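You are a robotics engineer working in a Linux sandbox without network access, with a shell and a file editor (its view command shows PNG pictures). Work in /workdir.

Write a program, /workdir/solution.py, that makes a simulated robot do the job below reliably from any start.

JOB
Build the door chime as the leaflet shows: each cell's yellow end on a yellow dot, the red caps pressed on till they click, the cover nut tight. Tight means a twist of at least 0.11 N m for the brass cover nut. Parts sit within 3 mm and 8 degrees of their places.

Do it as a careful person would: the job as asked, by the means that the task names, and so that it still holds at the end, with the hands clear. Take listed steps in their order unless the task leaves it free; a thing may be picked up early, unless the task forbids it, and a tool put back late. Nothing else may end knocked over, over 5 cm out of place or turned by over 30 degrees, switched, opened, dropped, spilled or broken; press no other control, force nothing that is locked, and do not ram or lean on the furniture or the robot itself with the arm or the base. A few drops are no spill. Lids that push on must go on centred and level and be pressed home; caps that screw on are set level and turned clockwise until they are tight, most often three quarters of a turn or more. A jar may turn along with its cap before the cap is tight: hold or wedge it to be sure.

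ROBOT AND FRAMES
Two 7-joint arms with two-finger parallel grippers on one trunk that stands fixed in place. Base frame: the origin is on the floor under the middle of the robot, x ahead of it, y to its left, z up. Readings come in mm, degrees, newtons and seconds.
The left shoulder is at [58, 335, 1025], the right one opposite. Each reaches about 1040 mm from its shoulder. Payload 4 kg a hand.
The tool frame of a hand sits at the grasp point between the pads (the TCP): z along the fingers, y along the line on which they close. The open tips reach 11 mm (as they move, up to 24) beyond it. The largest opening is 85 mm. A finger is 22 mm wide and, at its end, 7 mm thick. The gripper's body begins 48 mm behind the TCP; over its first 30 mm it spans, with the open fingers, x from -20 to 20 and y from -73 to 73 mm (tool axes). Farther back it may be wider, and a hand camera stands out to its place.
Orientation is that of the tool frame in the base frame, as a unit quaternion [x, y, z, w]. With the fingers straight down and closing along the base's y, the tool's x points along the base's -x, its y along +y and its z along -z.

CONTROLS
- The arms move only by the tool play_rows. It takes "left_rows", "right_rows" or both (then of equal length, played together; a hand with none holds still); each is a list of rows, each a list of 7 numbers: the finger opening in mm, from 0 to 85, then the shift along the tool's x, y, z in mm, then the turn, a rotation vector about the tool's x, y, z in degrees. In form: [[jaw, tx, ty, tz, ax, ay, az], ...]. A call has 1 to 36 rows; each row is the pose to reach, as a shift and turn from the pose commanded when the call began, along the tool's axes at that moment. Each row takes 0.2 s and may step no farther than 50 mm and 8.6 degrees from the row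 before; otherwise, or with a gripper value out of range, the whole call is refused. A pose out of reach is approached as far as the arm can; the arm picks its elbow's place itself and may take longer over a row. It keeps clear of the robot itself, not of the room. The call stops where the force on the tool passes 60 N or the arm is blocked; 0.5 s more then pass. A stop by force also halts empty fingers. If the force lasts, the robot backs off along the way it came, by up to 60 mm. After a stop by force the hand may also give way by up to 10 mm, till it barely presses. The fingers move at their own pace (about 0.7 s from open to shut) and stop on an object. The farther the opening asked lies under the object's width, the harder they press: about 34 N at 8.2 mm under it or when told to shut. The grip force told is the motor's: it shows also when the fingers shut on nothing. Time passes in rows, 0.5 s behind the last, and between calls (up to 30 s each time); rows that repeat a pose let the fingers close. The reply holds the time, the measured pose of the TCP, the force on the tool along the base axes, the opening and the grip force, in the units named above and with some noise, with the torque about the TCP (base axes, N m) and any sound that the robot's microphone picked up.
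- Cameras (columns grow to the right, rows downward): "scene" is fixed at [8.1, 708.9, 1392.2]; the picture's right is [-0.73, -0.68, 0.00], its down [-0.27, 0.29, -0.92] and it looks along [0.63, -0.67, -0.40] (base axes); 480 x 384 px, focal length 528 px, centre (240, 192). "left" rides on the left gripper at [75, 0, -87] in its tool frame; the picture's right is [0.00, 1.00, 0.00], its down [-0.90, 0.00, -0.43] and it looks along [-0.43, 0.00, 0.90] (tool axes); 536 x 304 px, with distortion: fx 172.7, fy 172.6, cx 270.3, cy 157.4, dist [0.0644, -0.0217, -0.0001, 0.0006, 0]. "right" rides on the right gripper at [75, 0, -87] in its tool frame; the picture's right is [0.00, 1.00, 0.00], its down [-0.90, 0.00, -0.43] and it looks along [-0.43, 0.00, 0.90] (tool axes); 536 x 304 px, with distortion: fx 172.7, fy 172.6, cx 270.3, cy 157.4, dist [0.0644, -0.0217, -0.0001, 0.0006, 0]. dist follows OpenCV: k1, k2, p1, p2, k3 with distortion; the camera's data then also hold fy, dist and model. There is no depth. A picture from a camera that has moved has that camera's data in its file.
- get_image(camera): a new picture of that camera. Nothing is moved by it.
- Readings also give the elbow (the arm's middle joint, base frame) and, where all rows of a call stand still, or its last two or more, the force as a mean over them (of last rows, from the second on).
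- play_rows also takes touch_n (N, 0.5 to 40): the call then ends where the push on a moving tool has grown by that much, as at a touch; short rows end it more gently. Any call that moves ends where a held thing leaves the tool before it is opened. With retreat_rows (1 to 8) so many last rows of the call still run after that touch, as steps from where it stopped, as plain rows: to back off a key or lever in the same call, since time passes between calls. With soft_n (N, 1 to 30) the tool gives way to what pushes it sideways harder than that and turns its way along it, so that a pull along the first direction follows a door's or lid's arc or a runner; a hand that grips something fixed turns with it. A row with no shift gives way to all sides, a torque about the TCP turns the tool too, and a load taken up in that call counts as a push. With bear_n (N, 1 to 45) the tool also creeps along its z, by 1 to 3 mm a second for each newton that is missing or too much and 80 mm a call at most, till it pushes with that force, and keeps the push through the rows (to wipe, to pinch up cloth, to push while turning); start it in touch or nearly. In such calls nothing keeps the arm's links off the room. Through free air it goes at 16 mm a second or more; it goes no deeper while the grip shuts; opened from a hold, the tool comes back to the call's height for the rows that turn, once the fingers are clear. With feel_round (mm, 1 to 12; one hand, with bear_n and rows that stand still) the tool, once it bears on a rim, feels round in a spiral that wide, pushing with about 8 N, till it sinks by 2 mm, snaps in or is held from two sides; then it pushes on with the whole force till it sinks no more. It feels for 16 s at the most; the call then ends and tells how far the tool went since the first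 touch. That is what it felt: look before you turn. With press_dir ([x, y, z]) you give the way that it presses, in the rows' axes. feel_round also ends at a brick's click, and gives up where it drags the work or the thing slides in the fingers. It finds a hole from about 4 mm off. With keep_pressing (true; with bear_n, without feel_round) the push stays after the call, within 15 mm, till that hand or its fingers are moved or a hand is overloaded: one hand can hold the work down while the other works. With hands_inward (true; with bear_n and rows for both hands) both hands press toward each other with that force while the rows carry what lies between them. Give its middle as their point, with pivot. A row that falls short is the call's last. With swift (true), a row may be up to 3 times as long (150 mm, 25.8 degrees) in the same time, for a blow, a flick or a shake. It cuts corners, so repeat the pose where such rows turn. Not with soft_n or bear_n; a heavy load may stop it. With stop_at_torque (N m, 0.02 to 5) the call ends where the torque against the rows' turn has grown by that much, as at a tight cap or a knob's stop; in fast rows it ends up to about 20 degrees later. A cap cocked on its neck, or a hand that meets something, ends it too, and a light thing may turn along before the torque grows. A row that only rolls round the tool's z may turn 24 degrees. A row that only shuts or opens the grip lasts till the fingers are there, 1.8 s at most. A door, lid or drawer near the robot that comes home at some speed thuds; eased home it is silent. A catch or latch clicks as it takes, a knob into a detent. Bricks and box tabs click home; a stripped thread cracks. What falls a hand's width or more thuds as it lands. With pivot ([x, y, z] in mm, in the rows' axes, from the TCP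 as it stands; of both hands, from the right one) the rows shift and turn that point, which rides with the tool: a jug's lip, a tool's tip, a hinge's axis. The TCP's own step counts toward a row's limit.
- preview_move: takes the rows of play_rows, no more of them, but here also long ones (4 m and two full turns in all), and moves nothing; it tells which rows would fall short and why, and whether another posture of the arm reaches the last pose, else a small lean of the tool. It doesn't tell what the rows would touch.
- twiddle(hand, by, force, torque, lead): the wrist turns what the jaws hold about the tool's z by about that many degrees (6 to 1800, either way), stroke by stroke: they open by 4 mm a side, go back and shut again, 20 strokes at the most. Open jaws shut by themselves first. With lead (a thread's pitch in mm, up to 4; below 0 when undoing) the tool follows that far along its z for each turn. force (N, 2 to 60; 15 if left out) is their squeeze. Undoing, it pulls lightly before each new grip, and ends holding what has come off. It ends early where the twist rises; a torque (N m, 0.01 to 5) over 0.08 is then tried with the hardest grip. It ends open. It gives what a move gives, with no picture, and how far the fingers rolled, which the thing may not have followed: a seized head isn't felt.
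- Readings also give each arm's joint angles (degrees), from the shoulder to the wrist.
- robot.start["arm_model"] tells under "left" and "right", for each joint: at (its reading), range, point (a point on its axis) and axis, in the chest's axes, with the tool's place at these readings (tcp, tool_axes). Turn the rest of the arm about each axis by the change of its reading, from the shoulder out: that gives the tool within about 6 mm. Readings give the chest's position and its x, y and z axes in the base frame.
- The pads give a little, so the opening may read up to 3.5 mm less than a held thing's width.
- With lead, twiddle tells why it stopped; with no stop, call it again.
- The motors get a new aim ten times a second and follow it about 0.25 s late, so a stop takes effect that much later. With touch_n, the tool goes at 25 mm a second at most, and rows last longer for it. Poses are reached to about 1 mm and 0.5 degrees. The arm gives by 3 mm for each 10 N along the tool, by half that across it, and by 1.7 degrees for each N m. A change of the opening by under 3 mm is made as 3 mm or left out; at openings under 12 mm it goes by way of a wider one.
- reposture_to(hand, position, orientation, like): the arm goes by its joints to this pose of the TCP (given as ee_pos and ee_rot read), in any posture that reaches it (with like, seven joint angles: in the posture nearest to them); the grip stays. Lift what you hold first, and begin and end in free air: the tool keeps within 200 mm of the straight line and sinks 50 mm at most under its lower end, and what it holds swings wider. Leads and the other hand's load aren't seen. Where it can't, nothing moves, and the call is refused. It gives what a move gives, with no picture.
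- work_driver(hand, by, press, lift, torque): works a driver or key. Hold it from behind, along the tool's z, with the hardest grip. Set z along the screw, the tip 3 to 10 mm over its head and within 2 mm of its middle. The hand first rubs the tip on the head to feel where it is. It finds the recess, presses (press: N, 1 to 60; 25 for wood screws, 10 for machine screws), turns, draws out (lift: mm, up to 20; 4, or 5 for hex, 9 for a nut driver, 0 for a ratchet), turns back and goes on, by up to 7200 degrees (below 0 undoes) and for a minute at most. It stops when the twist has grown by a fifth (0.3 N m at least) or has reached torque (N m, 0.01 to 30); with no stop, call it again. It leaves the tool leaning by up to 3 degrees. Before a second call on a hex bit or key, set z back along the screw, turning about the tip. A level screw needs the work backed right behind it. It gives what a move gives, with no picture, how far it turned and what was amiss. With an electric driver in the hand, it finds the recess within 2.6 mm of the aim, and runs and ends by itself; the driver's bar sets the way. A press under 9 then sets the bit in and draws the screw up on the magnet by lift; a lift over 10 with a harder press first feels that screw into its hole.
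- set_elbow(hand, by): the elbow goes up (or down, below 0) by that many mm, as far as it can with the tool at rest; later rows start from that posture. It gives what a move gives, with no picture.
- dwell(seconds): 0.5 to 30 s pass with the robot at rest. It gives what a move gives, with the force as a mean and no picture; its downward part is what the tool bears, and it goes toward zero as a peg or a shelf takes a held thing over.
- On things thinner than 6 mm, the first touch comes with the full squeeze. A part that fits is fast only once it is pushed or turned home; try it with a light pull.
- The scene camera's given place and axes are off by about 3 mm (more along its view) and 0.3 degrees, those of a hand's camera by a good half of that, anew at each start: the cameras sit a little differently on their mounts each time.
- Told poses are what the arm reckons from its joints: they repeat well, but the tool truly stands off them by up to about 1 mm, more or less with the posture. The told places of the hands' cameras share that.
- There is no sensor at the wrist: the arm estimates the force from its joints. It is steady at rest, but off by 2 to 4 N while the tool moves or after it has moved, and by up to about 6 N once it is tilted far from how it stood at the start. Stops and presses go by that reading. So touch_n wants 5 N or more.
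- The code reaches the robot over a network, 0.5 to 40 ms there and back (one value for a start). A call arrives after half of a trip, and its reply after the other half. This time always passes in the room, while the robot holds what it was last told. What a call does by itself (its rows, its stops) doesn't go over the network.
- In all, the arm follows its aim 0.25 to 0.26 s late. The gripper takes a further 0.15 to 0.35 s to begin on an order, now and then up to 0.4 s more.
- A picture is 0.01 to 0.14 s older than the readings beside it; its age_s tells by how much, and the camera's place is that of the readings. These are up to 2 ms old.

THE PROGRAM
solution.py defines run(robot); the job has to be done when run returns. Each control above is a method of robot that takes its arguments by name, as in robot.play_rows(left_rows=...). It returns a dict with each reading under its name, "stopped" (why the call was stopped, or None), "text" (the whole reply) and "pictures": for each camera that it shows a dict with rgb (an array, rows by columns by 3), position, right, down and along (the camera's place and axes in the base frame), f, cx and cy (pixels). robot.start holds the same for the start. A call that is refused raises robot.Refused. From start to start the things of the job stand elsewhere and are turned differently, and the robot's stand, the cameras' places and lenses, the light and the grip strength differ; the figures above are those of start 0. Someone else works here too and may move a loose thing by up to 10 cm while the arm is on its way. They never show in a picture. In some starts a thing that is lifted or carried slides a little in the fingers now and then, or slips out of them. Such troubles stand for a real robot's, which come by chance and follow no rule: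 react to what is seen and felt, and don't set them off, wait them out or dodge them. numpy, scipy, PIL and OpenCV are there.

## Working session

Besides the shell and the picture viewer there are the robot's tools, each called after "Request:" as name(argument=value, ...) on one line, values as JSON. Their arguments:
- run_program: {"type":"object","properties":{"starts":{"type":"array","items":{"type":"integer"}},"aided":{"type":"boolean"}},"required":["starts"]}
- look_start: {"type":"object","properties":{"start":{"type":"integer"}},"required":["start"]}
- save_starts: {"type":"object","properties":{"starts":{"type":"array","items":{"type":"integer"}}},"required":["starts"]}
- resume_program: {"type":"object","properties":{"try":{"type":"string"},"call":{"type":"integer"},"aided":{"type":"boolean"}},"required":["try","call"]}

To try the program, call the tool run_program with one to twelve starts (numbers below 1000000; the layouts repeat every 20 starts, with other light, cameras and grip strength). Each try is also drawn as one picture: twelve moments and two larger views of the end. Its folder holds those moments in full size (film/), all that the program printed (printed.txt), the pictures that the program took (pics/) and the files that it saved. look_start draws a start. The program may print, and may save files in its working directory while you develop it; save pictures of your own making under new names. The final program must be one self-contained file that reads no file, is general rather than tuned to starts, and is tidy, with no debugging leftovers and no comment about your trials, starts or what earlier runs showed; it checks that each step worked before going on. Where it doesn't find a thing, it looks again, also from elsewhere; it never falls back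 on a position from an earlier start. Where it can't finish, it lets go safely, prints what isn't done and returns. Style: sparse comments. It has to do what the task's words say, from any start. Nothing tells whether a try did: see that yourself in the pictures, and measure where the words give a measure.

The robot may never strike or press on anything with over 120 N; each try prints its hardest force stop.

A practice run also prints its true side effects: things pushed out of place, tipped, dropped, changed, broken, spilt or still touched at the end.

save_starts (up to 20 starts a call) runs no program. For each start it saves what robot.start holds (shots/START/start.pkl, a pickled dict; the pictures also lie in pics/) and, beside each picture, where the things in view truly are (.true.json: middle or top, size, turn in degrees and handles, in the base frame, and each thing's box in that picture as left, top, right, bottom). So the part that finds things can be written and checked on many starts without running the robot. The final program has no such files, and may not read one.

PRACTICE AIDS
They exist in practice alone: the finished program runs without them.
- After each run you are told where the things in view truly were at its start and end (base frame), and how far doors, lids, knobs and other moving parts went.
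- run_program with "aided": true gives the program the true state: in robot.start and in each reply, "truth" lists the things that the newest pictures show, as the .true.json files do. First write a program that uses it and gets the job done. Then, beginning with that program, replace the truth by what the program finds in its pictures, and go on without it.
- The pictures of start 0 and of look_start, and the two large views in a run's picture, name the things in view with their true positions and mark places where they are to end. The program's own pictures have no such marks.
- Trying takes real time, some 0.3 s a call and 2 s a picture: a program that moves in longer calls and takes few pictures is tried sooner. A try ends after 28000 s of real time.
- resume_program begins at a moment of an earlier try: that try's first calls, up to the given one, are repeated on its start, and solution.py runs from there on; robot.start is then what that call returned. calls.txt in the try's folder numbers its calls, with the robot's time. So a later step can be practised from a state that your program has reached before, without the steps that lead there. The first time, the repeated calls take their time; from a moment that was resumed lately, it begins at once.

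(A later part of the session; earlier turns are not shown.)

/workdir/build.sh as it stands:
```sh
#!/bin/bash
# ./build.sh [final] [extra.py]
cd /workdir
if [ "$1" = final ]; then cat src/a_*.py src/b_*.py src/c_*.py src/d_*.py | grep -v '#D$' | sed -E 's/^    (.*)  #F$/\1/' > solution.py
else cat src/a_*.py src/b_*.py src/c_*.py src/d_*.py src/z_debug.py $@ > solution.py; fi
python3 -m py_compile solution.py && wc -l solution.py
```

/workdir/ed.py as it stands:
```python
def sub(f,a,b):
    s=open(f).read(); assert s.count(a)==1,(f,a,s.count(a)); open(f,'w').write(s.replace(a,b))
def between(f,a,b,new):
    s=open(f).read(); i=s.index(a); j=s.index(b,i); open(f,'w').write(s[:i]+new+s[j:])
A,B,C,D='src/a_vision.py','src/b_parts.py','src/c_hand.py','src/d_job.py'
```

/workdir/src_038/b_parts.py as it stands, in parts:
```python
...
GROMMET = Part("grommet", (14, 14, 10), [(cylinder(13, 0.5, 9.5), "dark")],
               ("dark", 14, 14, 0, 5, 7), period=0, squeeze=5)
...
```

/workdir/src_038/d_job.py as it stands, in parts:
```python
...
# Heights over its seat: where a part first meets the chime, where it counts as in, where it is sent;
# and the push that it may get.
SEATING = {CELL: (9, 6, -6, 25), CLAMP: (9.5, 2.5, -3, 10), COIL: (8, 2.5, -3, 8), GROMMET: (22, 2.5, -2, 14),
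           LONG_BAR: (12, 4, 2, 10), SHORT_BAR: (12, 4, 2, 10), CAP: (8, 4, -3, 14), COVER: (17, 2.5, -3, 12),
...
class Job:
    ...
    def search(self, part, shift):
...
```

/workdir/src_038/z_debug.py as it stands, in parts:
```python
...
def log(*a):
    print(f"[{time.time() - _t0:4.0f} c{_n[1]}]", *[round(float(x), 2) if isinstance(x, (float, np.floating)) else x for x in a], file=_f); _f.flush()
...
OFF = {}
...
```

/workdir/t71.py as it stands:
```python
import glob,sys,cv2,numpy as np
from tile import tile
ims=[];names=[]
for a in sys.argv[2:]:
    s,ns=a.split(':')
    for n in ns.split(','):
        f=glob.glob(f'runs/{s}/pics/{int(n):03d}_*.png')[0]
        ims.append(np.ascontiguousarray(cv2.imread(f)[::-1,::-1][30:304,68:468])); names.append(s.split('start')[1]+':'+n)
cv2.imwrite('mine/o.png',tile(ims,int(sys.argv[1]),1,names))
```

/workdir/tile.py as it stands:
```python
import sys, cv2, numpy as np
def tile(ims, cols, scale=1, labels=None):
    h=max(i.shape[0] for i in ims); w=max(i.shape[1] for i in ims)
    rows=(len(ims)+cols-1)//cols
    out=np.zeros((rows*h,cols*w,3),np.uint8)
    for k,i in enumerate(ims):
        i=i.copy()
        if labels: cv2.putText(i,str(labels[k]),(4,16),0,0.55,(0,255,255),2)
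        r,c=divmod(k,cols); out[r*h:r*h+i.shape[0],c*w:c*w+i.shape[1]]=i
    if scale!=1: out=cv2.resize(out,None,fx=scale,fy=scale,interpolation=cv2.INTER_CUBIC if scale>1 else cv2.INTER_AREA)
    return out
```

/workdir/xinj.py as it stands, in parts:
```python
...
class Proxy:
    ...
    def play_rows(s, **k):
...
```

```bash
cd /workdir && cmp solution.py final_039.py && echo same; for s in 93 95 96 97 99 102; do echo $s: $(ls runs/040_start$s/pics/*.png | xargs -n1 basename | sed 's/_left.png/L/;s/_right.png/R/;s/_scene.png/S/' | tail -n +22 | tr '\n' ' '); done
```

```text
same
93: 060L 067L 084L 093L 111L 118L 138L 146L 164R 170R 186R 192R 206R 208R 211R 217R 233L 240L 254L 260L 275L 286R 288R 290R 292R 301R 303R 305R 307R 311R 313R 315R 317R 319R 322L 324L 326L 328L 331L 337L 339L 341L 343L 356L 358L 360L 362L 366L 373L 389R 395R 411R 417R 433R 439R 455R 462R 479L 485L 501L 507L 526R 528R 534R 552R 563R 576R 588R 599R 610R
95: 060L 067L 086L 094L 111L 118L 137L 145L 163R 170R 184R 190R 205R 211R 224R 238R 256R 259R 262R 264R 267R 275R 291L 297L 312L 318L 333L 339L 358R 364R 377R 384R 398L 405L 421L 428L 444L 450L 467L 473L 490R 492R 498R 512R 518R 532R 543R 554R 565R
96: 065L 073L 093L 101L 119L 126L 144L 152L 170R 177R 192R 199R 213R 219R 234R 242R 258L 264L 281L 288L 304R 311R 326R 333R 335R 337R 339R 343R 349R 365R 372R 387R 393R 410L 416L 432L 438L 457R 459R 465R 483R 493R 507R 518R 529R 540R
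97: 062L 069L 086L 094L 115L 122L 125L 127L 129L 140L 142L 144L 146L 156L 159L 161L 163L 173L 176L 178L 180L 190L 193L 195L 197L 211L 213L 215L 217L 221L 227L 243L 250L 267R 273R 287R 294R 296R 298R 301R 304R 310R 324R 330R 346L 352L 367L 373L 389L 397L 414R 421R 434R 440R 454R 461R 478L 484L 500L 506L 521L 528L 544R 546R 553R 556R 558R 560R 563R 565R 571R 585R 592R 605R 616R 627R 638R
99: 062L 069L 086L 095L 1001L 1017L 1019L 1021L 1023L 1026L 1034L 1046L 1053L 1056L 1058L 1060L 1063L 1070L 1084L 1091L 1093L 1095L 1097L 113L 120L 137L 145L 163R 170R 187R 193R 209L 216L 234L 241L 255L 257L 259L 262L 275L 294L 296L 298L 301L 314L 316L 318L 320L 330L 333L 335L 337L 349L 351L 353L 356L 360L 366L 379L 391L 408L 410L 412L 414L 418L 425L 438L 450L 468L 470L 472L 474L 477L 484L 496L 509L 525L 527L 529L 532L 535L 541L 553L 566L 583L 585L 587L 589L 592L 598L 611L 623L 640L 642L 644L 646L 649L 655L 668L 681L 687L 689L 691L 693L 696L 703L 715L 721L 723L 725L 727L 730L 737L 749L 761L 778L 780L 782L 784L 787L 793L 805L 818L 835L 837L 839L 841L 844L 851L 863L 875L 892L 894L 896L 898L 901L 907L 919L 925L 927L 929L 931L 935L 942L 955L 961L 963L 965L 967L 970L 976L 989L
102: 062L 069L 086L 094L 111L 118L 135L 142L 160R 166R 183R 189R 203R 211R 228R 235R 253R 259R 276L 282L 297R 303R 319R 325R 341R 349R 367L 373L 391L 393L 395L 397L 399L 401L 403L 406L 408L 410L 416L 434L 441L 459R 461R 468R 484R 492R 505R 516R 527R 538R
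```

View /workdir/runs/040_start99/film.png

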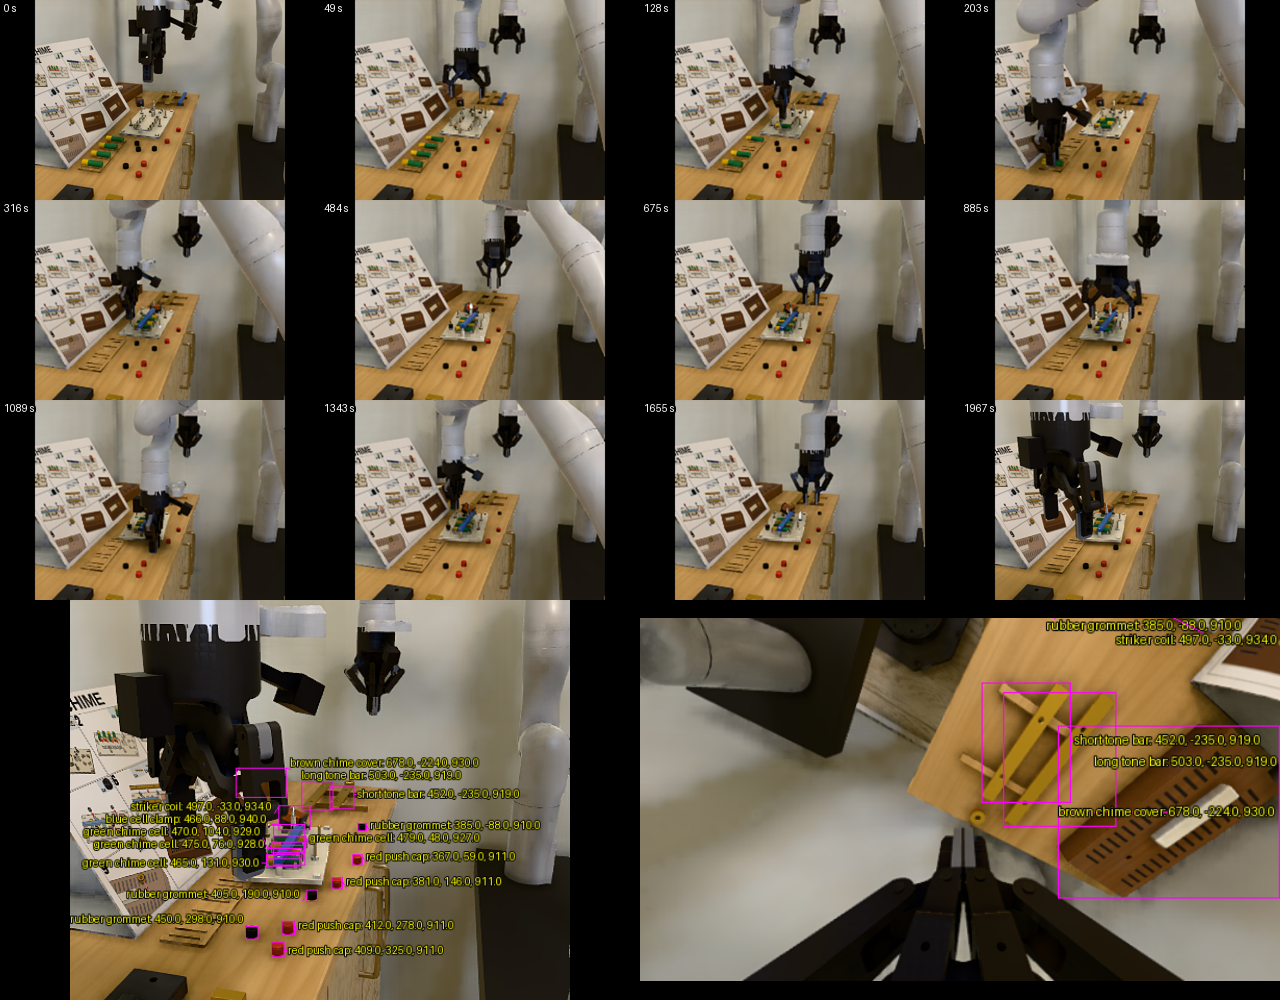

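```bash
cd /workdir && python3 t71.py 4 040_start99:209,216,234,241,255,257,259,262,275,294,296,298,301,314,330,349,360,366,379,391 && sed -n 215,262p runs/040_start99/calls.txt | tr '\n' ';'
```

```text
215 353.1 s play_rows;216 358.4 s play_rows;217 360.2 s play_rows;218 361.5 s play_rows;219 362.8 s set_elbow;220 365.1 s play_rows;221 365.1 s get_image;222 366.8 s play_rows;223 366.8 s get_image;224 368.2 s play_rows;225 368.2 s get_image;226 370.3 s play_rows;227 370.3 s get_image;228 371.8 s play_rows;229 372.7 s play_rows;230 373.6 s play_rows;231 374.5 s play_rows;232 376.2 s play_rows;233 381.6 s play_rows;234 383.3 s play_rows;235 388.6 s play_rows;236 390.4 s play_rows;237 391.3 s play_rows;238 393.6 s play_rows;239 393.7 s get_image;240 394.9 s play_rows;241 396.1 s play_rows;242 397.0 s play_rows;243 397.9 s play_rows;244 399.6 s play_rows;245 404.9 s play_rows;246 406.6 s play_rows;247 411.9 s play_rows;248 413.7 s play_rows;249 414.6 s play_rows;250 417.8 s play_rows;251 418.9 s play_rows;252 420.1 s play_rows;253 421.1 s play_rows;254 422.7 s play_rows;255 423.5 s play_rows;256 425.2 s play_rows;257 425.2 s get_image;258 428.9 s play_rows;259 428.9 s get_image;260 432.7 s play_rows;261 432.7 s get_image;262 436.4 s play_rows;
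```

View /workdir/mine/o.png

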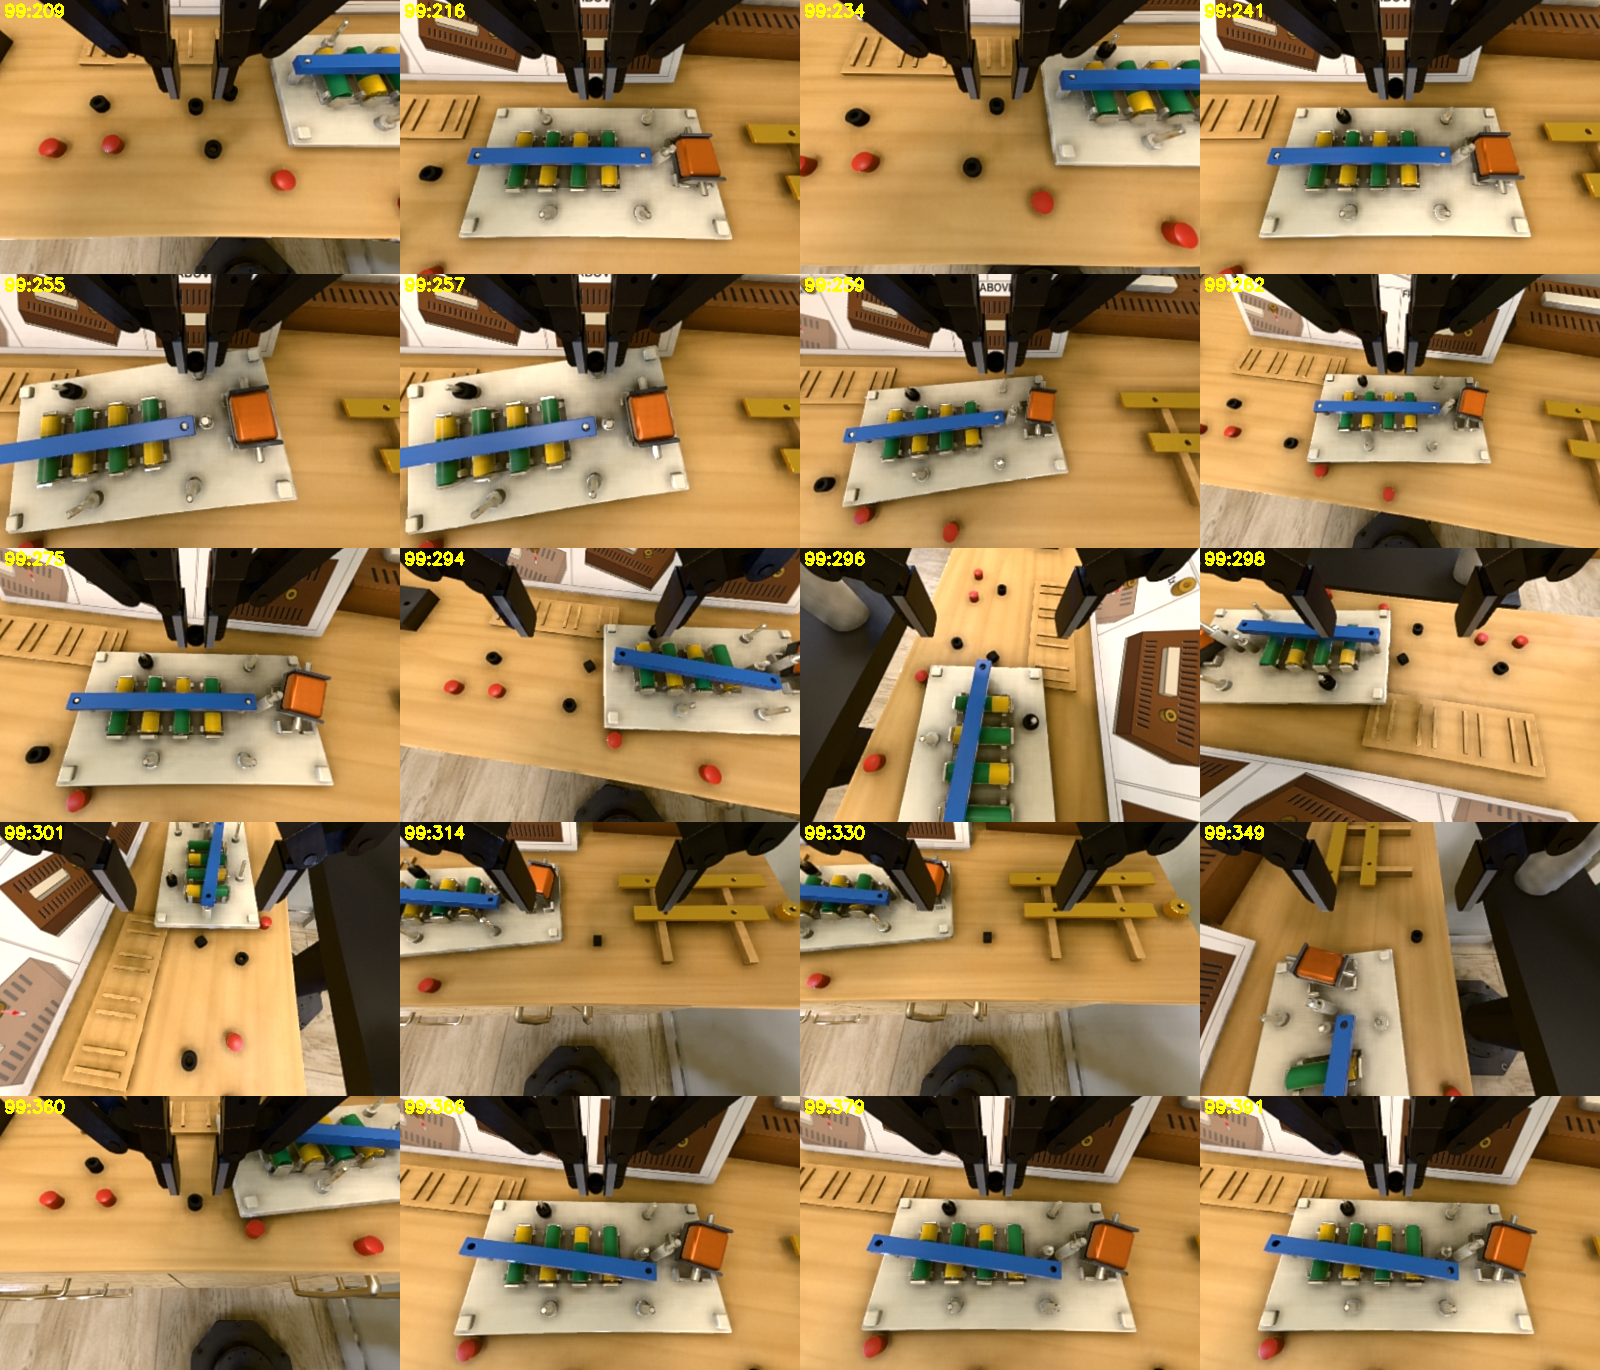

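```bash
cd /workdir && sed -n 168,222p runs/040_start99/calls.txt | tr '\n' ';'; echo; cat runs/040_start99/pics/241_left.json; echo; cat runs/040_start99/pics/255_left.json; echo; grep -n "GROMMET\b" src/b_parts.py; sed -n '/^class Part/,/^PLATE/p' src/b_parts.py | head -90
```

```text
168 277.8 s play_rows;169 279.7 s play_rows;170 280.4 s play_rows;171 281.5 s play_rows;172 282.8 s play_rows;173 285.1 s play_rows;174 287.7 s play_rows;175 288.6 s play_rows;176 292.6 s play_rows;177 295.9 s play_rows;178 295.9 s get_image;179 296.6 s play_rows;180 297.6 s play_rows;181 299.2 s play_rows;182 300.1 s play_rows;183 301.2 s set_elbow;184 304.5 s play_rows;185 304.6 s get_image;186 305.7 s play_rows;187 306.8 s play_rows;188 307.7 s play_rows;189 308.6 s play_rows;190 310.6 s play_rows;191 315.9 s play_rows;192 318.4 s play_rows;193 319.1 s play_rows;194 321.0 s play_rows;195 322.3 s play_rows;196 323.5 s set_elbow;197 325.2 s play_rows;198 327.7 s play_rows;199 328.6 s play_rows;200 330.3 s set_elbow;201 332.2 s play_rows;202 332.2 s get_image;203 332.9 s play_rows;204 333.9 s play_rows;205 335.6 s play_rows;206 336.5 s play_rows;207 339.7 s play_rows;208 339.7 s get_image;209 340.8 s play_rows;210 341.7 s play_rows;211 342.6 s play_rows;212 343.5 s play_rows;213 345.8 s play_rows;214 351.1 s play_rows;215 353.1 s play_rows;216 358.4 s play_rows;217 360.2 s play_rows;218 361.5 s play_rows;219 362.8 s set_elbow;220 365.1 s play_rows;221 365.1 s get_image;222 366.8 s play_rows;
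{"position": [437.6, 15.7, 1091.6], "right": [-0.0033, 1.0, 0.0015], "down": [0.9007, 0.0022, 0.4345], "along": [0.4345, 0.0028, -0.9007], "f": 172.7, "cx": 270.3, "cy": 157.4, "fy": 172.6, "dist": [0.0644, -0.0217, -0.0001, 0.0006, 0], "model": "radial", "age_s": 0.092}
{"position": [438.1, 16.3, 1093.2], "right": [-0.0094, 1.0, -0.0042], "down": [0.9011, 0.0103, 0.4334], "along": [0.4334, 0.0002, -0.9012], "f": 172.7, "cx": 270.3, "cy": 157.4, "fy": 172.6, "dist": [0.0644, -0.0217, -0.0001, 0.0006, 0], "model": "radial", "age_s": 0.064}
64:GROMMET = Part("grommet", (14, 14, 10), [(cylinder(13, 0.5, 9.5), "dark")],
85:          GROMMET: [(cylinder(13, 0.5, 9.5), "dark")],
91:LOOKALIKES = {CAP: (COIL,), GROMMET: (COIL, COVER), COIL: (CAP, COVER), LONG_BAR: (SHORT_BAR,), SHORT_BAR: (LONG_BAR,)}
321:        if fit.score > 0.3 and cover + fit.score > (0.62 if part is GROMMET else 0.5):
class Part:
    name: str
    size: tuple          # length, width, height
    shape: list          # convex solids, each with the tint that shows its outline
    patch: tuple         # what is searched for: material, length, width, x, z, margin
    marks: tuple = ()    # materials that show at points on its top
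    period: int = 360    # the turn after which it looks the same, 0 if round
    rest: float = 0.0    # the height of the rack on which it is laid out
    tips: float = 1.5    # where the fingertips go, over its underside
    width: float = 14.0  # what the fingers then span
    spare: float = 3.0   # by how much that may be more
    grip_x: float = 0.0
    squeeze: float = 9.0                      # how far under its width the fingers are sent
    play: tuple = (2, 0.3, 0, 0, 0, 0)        # how it may be off in the fingers
    held: list = None                         # its shape there, if the fingers hide much of it

    @property
    def turns(self):
        return range(0, 360, 180 if self.period else 15)

    @property
    def opening(self):
        return self.width + self.spare + 7

    def grip(self, yaw, pitch, roll=0):
        """A hand's pose, in the part's frame, as it holds the part."""
        tips = pose(self.grip_x, 0, self.tips + 11 * np.abs(np.sin(np.radians([pitch, roll]))).sum(), yaw)
        return tips @ pitched(-pitch) @ rolled(roll) @ pose(z=tip_reach(self.width))


def holes(diameter, x, z, tint):
    return [(cylinder(diameter, z, z, side * x), tint) for side in (-1, 1)]


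def tone_bar(name, length, x):
    return Part(name, (length, 20, 4), [(box(length, 20, 4, 4), "brass")] + holes(6.5, x, 4, "not brass"),
                ("brass", length, 20, 0, 4, 4), period=180, rest=12, tips=-1.5, width=20,
                play=(2, 0.5, 1, 1, 2, 1))


PLATE = Part("base", (230, 125, 8), [(rounded(230, 125, 0, PLATE_TOP, 1.5), "white")],
```

```bash
cd /workdir && grep -h "STALL grommet\|DOWN grommet" runs/03[0-8]_start*/log.txt | sed 's/.*\] \(STALL\|DOWN\)/\1/' | awk '{print $1,$2,$3}' | sort | uniq -c; grep "STALL grommet" runs/0[23]*_start*/log.txt | cut -c1-150 | head -40
```

```text
    201 DOWN grommet 0
     12 DOWN grommet 1
      6 DOWN grommet 2
     19 STALL grommet 0
      7 STALL grommet 1
      1 STALL grommet 2
runs/020_start25/log.txt:[ 454 c191] STALL grommet 0 [ 0.18  0.5  19.9 ] [-0.4 -1.9  1.2]
runs/020_start25/log.txt:[ 564 c231] STALL grommet 0 [ 0.59  1.07 17.7 ] [-1.6 -2.7 -0.1]
runs/020_start26/log.txt:[ 476 c204] STALL grommet 0 [ 0.92  0.81 17.1 ] [-0.1 -0.6 -4.4]
runs/020_start27/log.txt:[ 621 c259] STALL grommet 0 [ 0.67 -0.03 20.2 ] [-1.   1.2  0.2]
runs/021_start1/log.txt:[ 501 c212] STALL grommet 0 [ 0.53  0.9  18.7 ] [-0.7 -0.5  0.1]
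runs/022_start32/log.txt:[ 605 c260] STALL grommet 0 [ 0.24  0.58 21.2 ] [1.3 1.2 0.8]
runs/022_start32/log.txt:[ 618 c262] STALL grommet 1 [-0.06  0.58 15.7 ] [-2.3  0.8 -0.5]
runs/022_start33/log.txt:[ 570 c235] STALL grommet 0 [ 0.19  0.42 18.8 ] [0.  0.  0.1]
runs/022_start33/log.txt:[ 595 c237] STALL grommet 1 [-0.31 -1.08 15.2 ] [-0.4 -0.6  0.1]
runs/022_start33/log.txt:[ 622 c239] STALL grommet 2 [ 0.89  0.81 18.9 ] [0.2 0.  2.5]
runs/022_start34/log.txt:[ 427 c189] STALL grommet 0 [-0.32  0.16 19.3 ] [-0.1 -1.2  0.7]
runs/022_start35/log.txt:[ 517 c215] STALL grommet 0 [-1.01  0.99 18.69] [-0.7 -0.3  0.9]
runs/022_start35/log.txt:[ 544 c217] STALL grommet 1 [ 1.07 -0.44 11.59] [-1.  -0.1  1.6]
runs/022_start35/log.txt:[ 621 c239] STALL grommet 0 [ 0.27  0.76 18.59] [0.2 1.1 1.7]
runs/022_start35/log.txt:[ 702 c261] STALL grommet 0 [-0.66  0.21 20.09] [0.1 0.4 0.8]
runs/022_start40/log.txt:[ 521 c209] STALL grommet 0 [-0.12  0.23 19.9 ] [ 1.  -0.1  0.7]
runs/022_start41/log.txt:[ 624 c255] STALL grommet 0 [-0.19  0.53 17.6 ] [-1.1 -0.4  1.6]
runs/023_start1/log.txt:[ 885 c360] STALL grommet 0 [ 0.05 -0.07 19.5 ] [ 0.6 -0.3  0.9]
runs/023_start3/log.txt:[ 788 c307] STALL grommet 0 [-0.14  0.86 19.9 ] [0.7 0.4 0. ]
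runs/023_start3/log.txt:[ 860 c330] STALL grommet 0 [-0.31  0.38 19.1 ] [0.2 0.1 2. ]
runs/023_start3/log.txt:[ 925 c352] STALL grommet 0 [-0.    0.25 20.1 ] [-0.1  0.7 -0.7]
runs/023_start6/log.txt:[ 888 c359] STALL grommet 0 [-0.34  0.46 18.1 ] [-1.7 -1.1  0.5]
runs/024_start3/log.txt:[ 720 c314] STALL grommet 0 [-0.3  -0.04 20.6 ] [ 0.2 -0.6 -0.6]
runs/024_start9/log.txt:[ 567 c256] STALL grommet 0 [ 0.73  0.9  19.7 ] [ 1.  -0.6 -0.1]
runs/024_start9/log.txt:[ 670 c296] STALL grommet 0 [ 0.65  0.62 19.6 ] [-0.7 -0.1 -1.3]
runs/030_start45/log.txt:[ 620 c230] STALL grommet 0 [ 0.44  1.   13.6 ] [ 0.  -1.9  3. ]
runs/030_start47/log.txt:[ 578 c217] STALL grommet 0 [-0.15  0.05 11.5 ] [0.3 0.7 2.4]
runs/030_start53/log.txt:[ 679 c262] STALL grommet 0 [-0.41  1.37 14.1 ] [ 0.7 -0.2 -0.4]
runs/030_start53/log.txt:[ 699 c264] STALL grommet 1 [-0.01  0.57  2.6 ] [ 0.3  3.3 11.2]
runs/031_start1/log.txt:[ 550 c250] STALL grommet 0 [-0.18  0.9  20.6 ] [-0.5 -0.9  0.4]
runs/031_start1/log.txt:[ 568 c252] STALL grommet 1 [-0.18 -0.1  13.6 ] [-2.3  0.2  1.2]
runs/031_start1/log.txt:[ 698 c319] STALL grommet 0 [ 0.67  0.15 19.1 ] [-0.2 -0.7  1.4]
runs/031_start7/log.txt:[ 784 c374] STALL grommet 0 [-0.73 -0.62 20.1 ] [-1.3  1.2 -0.9]
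runs/032_start0/log.txt:[ 607 c308] STALL grommet 0 [ 0.22  0.29 19.7 ] [-0.6 -1.2  0.2]
runs/032_start11/log.txt:[ 450 c229] STALL grommet 0 [-0.04  0.3  13.3 ] [-0.4 -0.1  3.2]
runs/032_start11/log.txt:[ 466 c231] STALL grommet 1 [ 1.26  1.11 11.4 ] [-0.3  0.5  0.5]
runs/032_start12/log.txt:[ 642 c330] STALL grommet 0 [ 0.21  1.04 17.5 ] [0.  0.1 1. ]
runs/032_start13/log.txt:[ 795 c401] STALL grommet 0 [ 0.12  0.63 15.5 ] [-0.4 -0.6  1.3]
runs/032_start13/log.txt:[ 815 c403] STALL grommet 1 [0.12 0.53 4.5 ] [-1.2  3.5 19.2]
runs/032_start13/log.txt:[ 835 c405] STALL grommet 2 [0.02 0.53 3.5 ] [ 0.8  2.7 14.3]
```

```bash
cd /workdir && sed -n 60,70p src/b_parts.py && cat > solution.py <<'E'
def show(robot, r, tag):
    print(tag, r.get("left_ee_pos"), r.get("left_ee_rot"), "F", r.get("left_ft_force"), "gap", r.get("left_opening"), r.get("left_grasp_force"), r.get("stopped"))
    t = robot.get_image(camera="left").get("truth")
    things = t if isinstance(t, list) else t.get("things", t)
    for x in things:
        s = str(x)
        if "grommet" in s or "clamp" in s:
            print("   ", s[:170])

def run(robot):
    show(robot, robot.start, "start")
    show(robot, robot.play_rows(left_rows=[[20, 0, 0, 0, 0, 0, 0]] * 3), "opened")
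    show(robot, robot.play_rows(left_rows=[[20, 0, 0, -10 * k, 0, 0, 0] for k in range(1, 5)]), "risen")
E
```

```text
COIL = Part("coil", (62, 28, 30),
            [(box(33, 25.5, 29, 29), "red")] + [(rod(4, 21 * end, 31 * end, 19.5), "white") for end in (-1, 1)],
            ("orange", 28, 28, 0, 22, 12), period=180, tips=17, width=26, play=(2, 0.3, 2, 0, 0, 0),
            held=[(box(32, 25.5, 28, 28), "not dark")])
GROMMET = Part("grommet", (14, 14, 10), [(cylinder(13, 0.5, 9.5), "dark")],
               ("dark", 14, 14, 0, 5, 7), period=0, squeeze=5)
LONG_BAR = tone_bar("long bar", 190, 56)
SHORT_BAR = tone_bar("short bar", 156, 40)
CAP = Part("cap", (14, 14, 12), [(np.vstack([cylinder(13, 0, 11), cylinder(11, 12, 12)]), "red")],
           ("red", 14, 14, 0, 6, 8), period=0)
COVER = Part("cover", (230, 125, 51),
```

Request:
resume_program(try="040_start99", call=217, aided=true)

```text
start 99: the program ran to its end; ended at 363 s after 5 calls; force stops 0; side effects: none; picture: runs/041_start99/film.png
truly, at the start (base frame, mm): rubber grommet middle [447.0, 211.0, 910.0], turned -157.0 degrees; green chime cell middle [526.0, 317.0, 917.0], turned -90.0 degrees; rubber grommet middle [407.0, 197.0, 910.0], turned -7.0 degrees; green chime cell middle [526.0, 272.0, 917.0], turned -90.0 degrees; rubber grommet middle [450.0, 298.0, 910.0], turned -105.0 degrees; green chime cell middle [526.0, 227.0, 917.0], turned -90.0 degrees; rubber grommet middle [462.0, 179.0, 910.0], turned 79.0 degrees; green chime cell middle [526.0, 182.0, 917.0], turned -90.0 degrees; long tone bar middle [503.0, -235.0, 919.0], turned -90.0 degrees; short tone bar middle [452.0, -235.0, 919.0], turned -90.0 degrees; blue cell clamp middle [404.0, -235.0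, 921.0], turned -90.0 degrees; striker coil middle [561.0, -152.0, 920.0], turned -153.0 degrees; brown chime cover middle [678.0, -224.0, 930.0], turned -95.0 degrees; red push cap middle [412.0, 278.0, 911.0], turned 134.0 degrees; red push cap middle [367.0, 59.0, 911.0], turned 57.0 degrees; red push cap middle [384.0, 146.0, 911.0], turned -10.0 degrees
truly, at the end (base frame, mm): rubber grommet middle [517.0, 73.0, 924.0], turned -159.0 degrees; green chime cell middle [473.0, 5.0, 923.0], turned 90.0 degrees; rubber grommet middle [407.0, 197.0, 910.0], turned -7.0 degrees; green chime cell middle [473.0, 33.0, 923.0], turned -90.0 degrees; rubber grommet middle [450.0, 298.0, 910.0], turned -105.0 degrees; green chime cell middle [473.0, 89.0, 923.0], turned -90.0 degrees; rubber grommet middle [518.0, -39.0, 924.0], turned 68.0 degrees; green chime cell middle [473.0, 61.0, 923.0], turned 90.0 degrees; long tone bar middle [503.0, -235.0, 919.0], turned -90.0 degrees; short tone bar middle [452.0, -235.0, 919.0], turned -90.0 degrees; blue cell clamp middle [472.0, 47.0, 935.0], turned -90.0 degrees; striker coil middle [473.0, -73.0, 928.0], turned -90.0 degrees; brown chime cover middle [678.0, -224.0, 930.0], turned -95.0 degrees; red push cap middle [412.0, 278.0, 911.0], turned 134.0 degrees; red push cap middle [367.0, 59.0, 911.0], turned 57.0 degrees; red push cap middle [384.0, 146.0, 911.0], turned -10.0 degrees
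he tool changed by as much as was asked; the commanded pose now lies on the row's line, as far along as the tool got
    {'name': 'rubber grommet', 'centre': [517.0, 73.0, 924.0], 'size': [14.0, 14.0, 10.0], 'yaw': -159.0, 'tilt': 0, 'foot_top_z': [919.0, 929.0]}
    {'name': 'rubber grommet', 'centre': [407.0, 197.0, 910.0], 'size': [14.0, 14.0, 10.0], 'yaw': -7.0, 'tilt': 0, 'foot_top_z': [905.0, 915.0]}
    {'name': 'rubber grommet', 'centre': [450.0, 298.0, 910.0], 'size': [14.0, 14.0, 10.0], 'yaw': -105.0, 'tilt': 0, 'foot_top_z': [905.0, 915.0]}
    {'name': 'rubber grommet', 'centre': [518.0, -39.0, 940.0], 'size': [14.0, 14.0, 10.0], 'yaw': 70.0, 'tilt': 12, 'foot_top_z': [933.0, 947.0]}
    {'name': 'blue cell clamp', 'centre': [472.0, 47.0, 935.0], 'size': [158.0, 14.0, 9.0], 'yaw': -90.0, 'tilt': 0, 'foot_top_z': [931.0, 940.0]}
opened [518.0, -39.0, 959.2] [0.0, 1.0, 0.0, -0.002] F [-0.3, 1.2, -0.5] gap 20.3 0.1 None
    {'name': 'rubber grommet', 'centre': [517.0, 73.0, 924.0], 'size': [14.0, 14.0, 10.0], 'yaw': -159.0, 'tilt': 0, 'foot_top_z': [919.0, 929.0]}
    {'name': 'rubber grommet', 'centre': [407.0, 197.0, 910.0], 'size': [14.0, 14.0, 10.0], 'yaw': -7.0, 'tilt': 0, 'foot_top_z': [905.0, 915.0]}
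    {'name': 'rubber grommet', 'centre': [450.0, 298.0, 910.0], 'size': [14.0, 14.0, 10.0], 'yaw': -105.0, 'tilt': 0, 'foot_top_z': [905.0, 915.0]}
    {'name': 'rubber grommet', 'centre': [518.0, -39.0, 924.0], 'size': [14.0, 14.0, 10.0], 'yaw': 68.0, 'tilt': 0, 'foot_top_z': [919.0, 929.0]}
    {'name': 'blue cell clamp', 'centre': [472.0, 47.0, 935.0], 'size': [158.0, 14.0, 9.0], 'yaw': -90.0, 'tilt': 0, 'foot_top_z': [931.0, 940.0]}
risen [517.6, -39.3, 999.0] [0.0, 1.0, 0.0, -0.001] F [0.7, 2.4, -0.7] gap 20.3 0.0 None
    {'name': 'rubber grommet', 'centre': [517.0, 73.0, 924.0], 'size': [14.0, 14.0, 10.0], 'yaw': -159.0, 'tilt': 0, 'foot_top_z': [919.0, 929.0]}
    {'name': 'rubber grommet', 'centre': [407.0, 197.0, 910.0], 'size': [14.0, 14.0, 10.0], 'yaw': -7.0, 'tilt': 0, 'foot_top_z': [905.0, 915.0]}
    {'name': 'rubber grommet', 'centre': [450.0, 298.0, 910.0], 'size': [14.0, 14.0, 10.0], 'yaw': -105.0, 'tilt': 0, 'foot_top_z': [905.0, 915.0]}
    {'name': 'rubber grommet', 'centre': [518.0, -39.0, 924.0], 'size': [14.0, 14.0, 10.0], 'yaw': 68.0, 'tilt': 0, 'foot_top_z': [919.0, 929.0]}
    {'name': 'blue cell clamp', 'centre': [472.0, 47.0, 935.0], 'size': [158.0, 14.0, 9.0], 'yaw': -90.0, 'tilt': 0, 'foot_top_z': [931.0, 940.0]}
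```

```bash
cd /workdir && cp final_039.py solution.py; grep -n "^PLATE_TOP\|COLLAR_TOP" src/b_parts.py | head -3; grep -h "STALL \|DOWN " runs/02[0-9]_start*/log.txt runs/03[0-8]_start*/log.txt | grep -v "DOWN cell" | sed 's/.*\] \(STALL\|DOWN\)/\1/; s/ \[.*//' | sort | uniq -c | sort -k3,3 -k4 | awk '{printf "%s %s %s %s %s; ", $1,$2,$3,$4,$5}'; echo; grep "STALL [a-z ]* 2 " runs/02[0-9]_start*/log.txt runs/03[0-8]_start*/log.txt | sed 's/log.txt//' | cut -c1-130
```

```text
5:PLATE_TOP, BED_TOP, COLLAR_TOP, PIN_TOP, STUD_TOP = 8.0, 11.0, 14.0, 36.0, 59.3
3 STALL cap 0 ; 302 DOWN cap 0 ; 3 STALL cap 1 ; 3 STALL cap 2 ; 1 STALL clamp 0 ; 98 DOWN clamp 0 ; 1 STALL clamp 1 ; 1 STALL clamp 2 ; 21 STALL coil 0 ; 74 DOWN coil 0 ; 3 STALL coil 1 ; 18 DOWN coil 1 ; 3 STALL coil 2 ; 87 DOWN cover 0 ; 40 STALL grommet 0 ; 320 DOWN grommet 0 ; 10 STALL grommet 1 ; 30 DOWN grommet 1 ; 2 STALL grommet 2 ; 8 DOWN grommet 2 ; 80 DOWN long bar 0; 73 DOWN nut 0 ; 79 DOWN short bar 0; 
runs/022_start33/:[ 622 c239] STALL grommet 2 [ 0.89  0.81 18.9 ] [0.2 0.  2.5]
runs/022_start42/:[ 440 c176] STALL coil 2 [-0.22 -0.32  2.7 ] [-0.5  0.2  0. ]
runs/022_start42/:[ 491 c189] STALL coil 2 [-0.19 -0.05  2.8 ] [-2.1 -1.   1.1]
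runs/022_start42/:[ 545 c202] STALL coil 2 [-0.63 -0.    2.6 ] [-0.7 -0.4  0.7]
runs/023_start3/:[1598 c682] STALL cap 2 [ 0.07 -1.38  7.5 ] [ 1.9 -0.3  0.6]
runs/023_start3/:[1680 c695] STALL cap 2 [ 0.06 -0.72  7.4 ] [-0.8 -0.8  0.5]
runs/023_start3/:[1758 c708] STALL cap 2 [-0.64  0.3   7.6 ] [ 0.1 -0.4  1.3]
runs/023_start4/:[ 852 c337] STALL clamp 2 [0.57 0.16 2.68] [-0.1  0.2 13.5]
runs/032_start13/:[ 835 c405] STALL grommet 2 [0.02 0.53 3.5 ] [ 0.8  2.7 14.3]
```

```bash
cd /workdir && python3 - <<'E'
import glob,re
# what followed each grommet stall
for f in sorted(glob.glob('runs/0[23]*_start*/log.txt')):
    seq=[]
    for l in open(f):
        m=re.search(r'\] (STALL|DOWN) grommet (\d) \[([^\]]*)\]',l)
        if m:
            if m[2]=='0': seq=[]
            seq.append(round(float(m[3].split()[2]),1))
            if (m[1]=='DOWN' or m[2]=='2') and len(seq)>1: print(seq,end=' ')
E
```

```text
[19.9, 0.0] [17.7, -1.7] [17.1, -1.3] [20.2, -0.9] [18.7, -0.6] [21.2, 15.7, -2.8] [18.8, 15.2, 18.9] [19.3, 0.4] [18.7, 11.6, -0.2] [18.6, -0.4] [20.1, -0.1] [19.9, -0.9] [17.6, -1.9] [19.5, -0.1] [19.9, -0.1] [19.1, -0.1] [20.1, -1.6] [18.1, -1.8] [20.6, -0.7] [19.7, -0.1] [19.6, -1.4] [13.6, -5.3] [11.5, -4.5] [14.1, 2.6, 2.1] [20.6, 13.6, -0.5] [19.1, -0.5] [20.1, -1.9] [19.7, -0.9] [13.3, 11.4, -1.6] [17.5, -1.5] [15.5, 4.5, 3.5] [18.1, 14.6, -3.4] [9.7, -0.5] [20.0, 0.0] [19.0, 11.2, -0.4] [14.2, -2.0] [19.3, -0.9] [16.9, 10.0, -1.7] [19.6, -0.0] [19.3, -0.4] 
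```

```bash
cd /workdir && cp -r src src_040 && python3 - <<'E'
from ed import *
sub(D, "GROMMET: (22, 2.5, -2, 14)", "GROMMET: (22, 17, -2, 14)")
sub(D, """# and the push that it may get.
""", """# and the push that it may get. A grommet counts as in once it is threaded: it drops home when let go.
""")
E
cat > xgrom.py <<'E'

_steps = Job.steps
Job.steps = lambda self: [s for s in _steps(self) if s[0] is GROMMET]
Job.tighten = lambda self, hand: None
_r = np.random.default_rng()
def _off():
    a, r = _r.uniform(0, 6.28), _r.uniform(0.7, 1.7)
    log("OFF", r, a)
    return r * np.cos(a), r * np.sin(a)
OFF['grommet'] = _off
E
./build.sh xgrom.py && diff -r src src_040
```

```text
1713 solution.py
diff -r src/d_job.py src_040/d_job.py
16,17c16,17
< # and the push that it may get. A grommet counts as in once it is threaded: it drops home when let go.
< SEATING = {CELL: (9, 6, -6, 25), CLAMP: (9.5, 2.5, -3, 10), COIL: (8, 2.5, -3, 8), GROMMET: (22, 17, -2, 14),
---
> # and the push that it may get.
> SEATING = {CELL: (9, 6, -6, 25), CLAMP: (9.5, 2.5, -3, 10), COIL: (8, 2.5, -3, 8), GROMMET: (22, 2.5, -2, 14),
```

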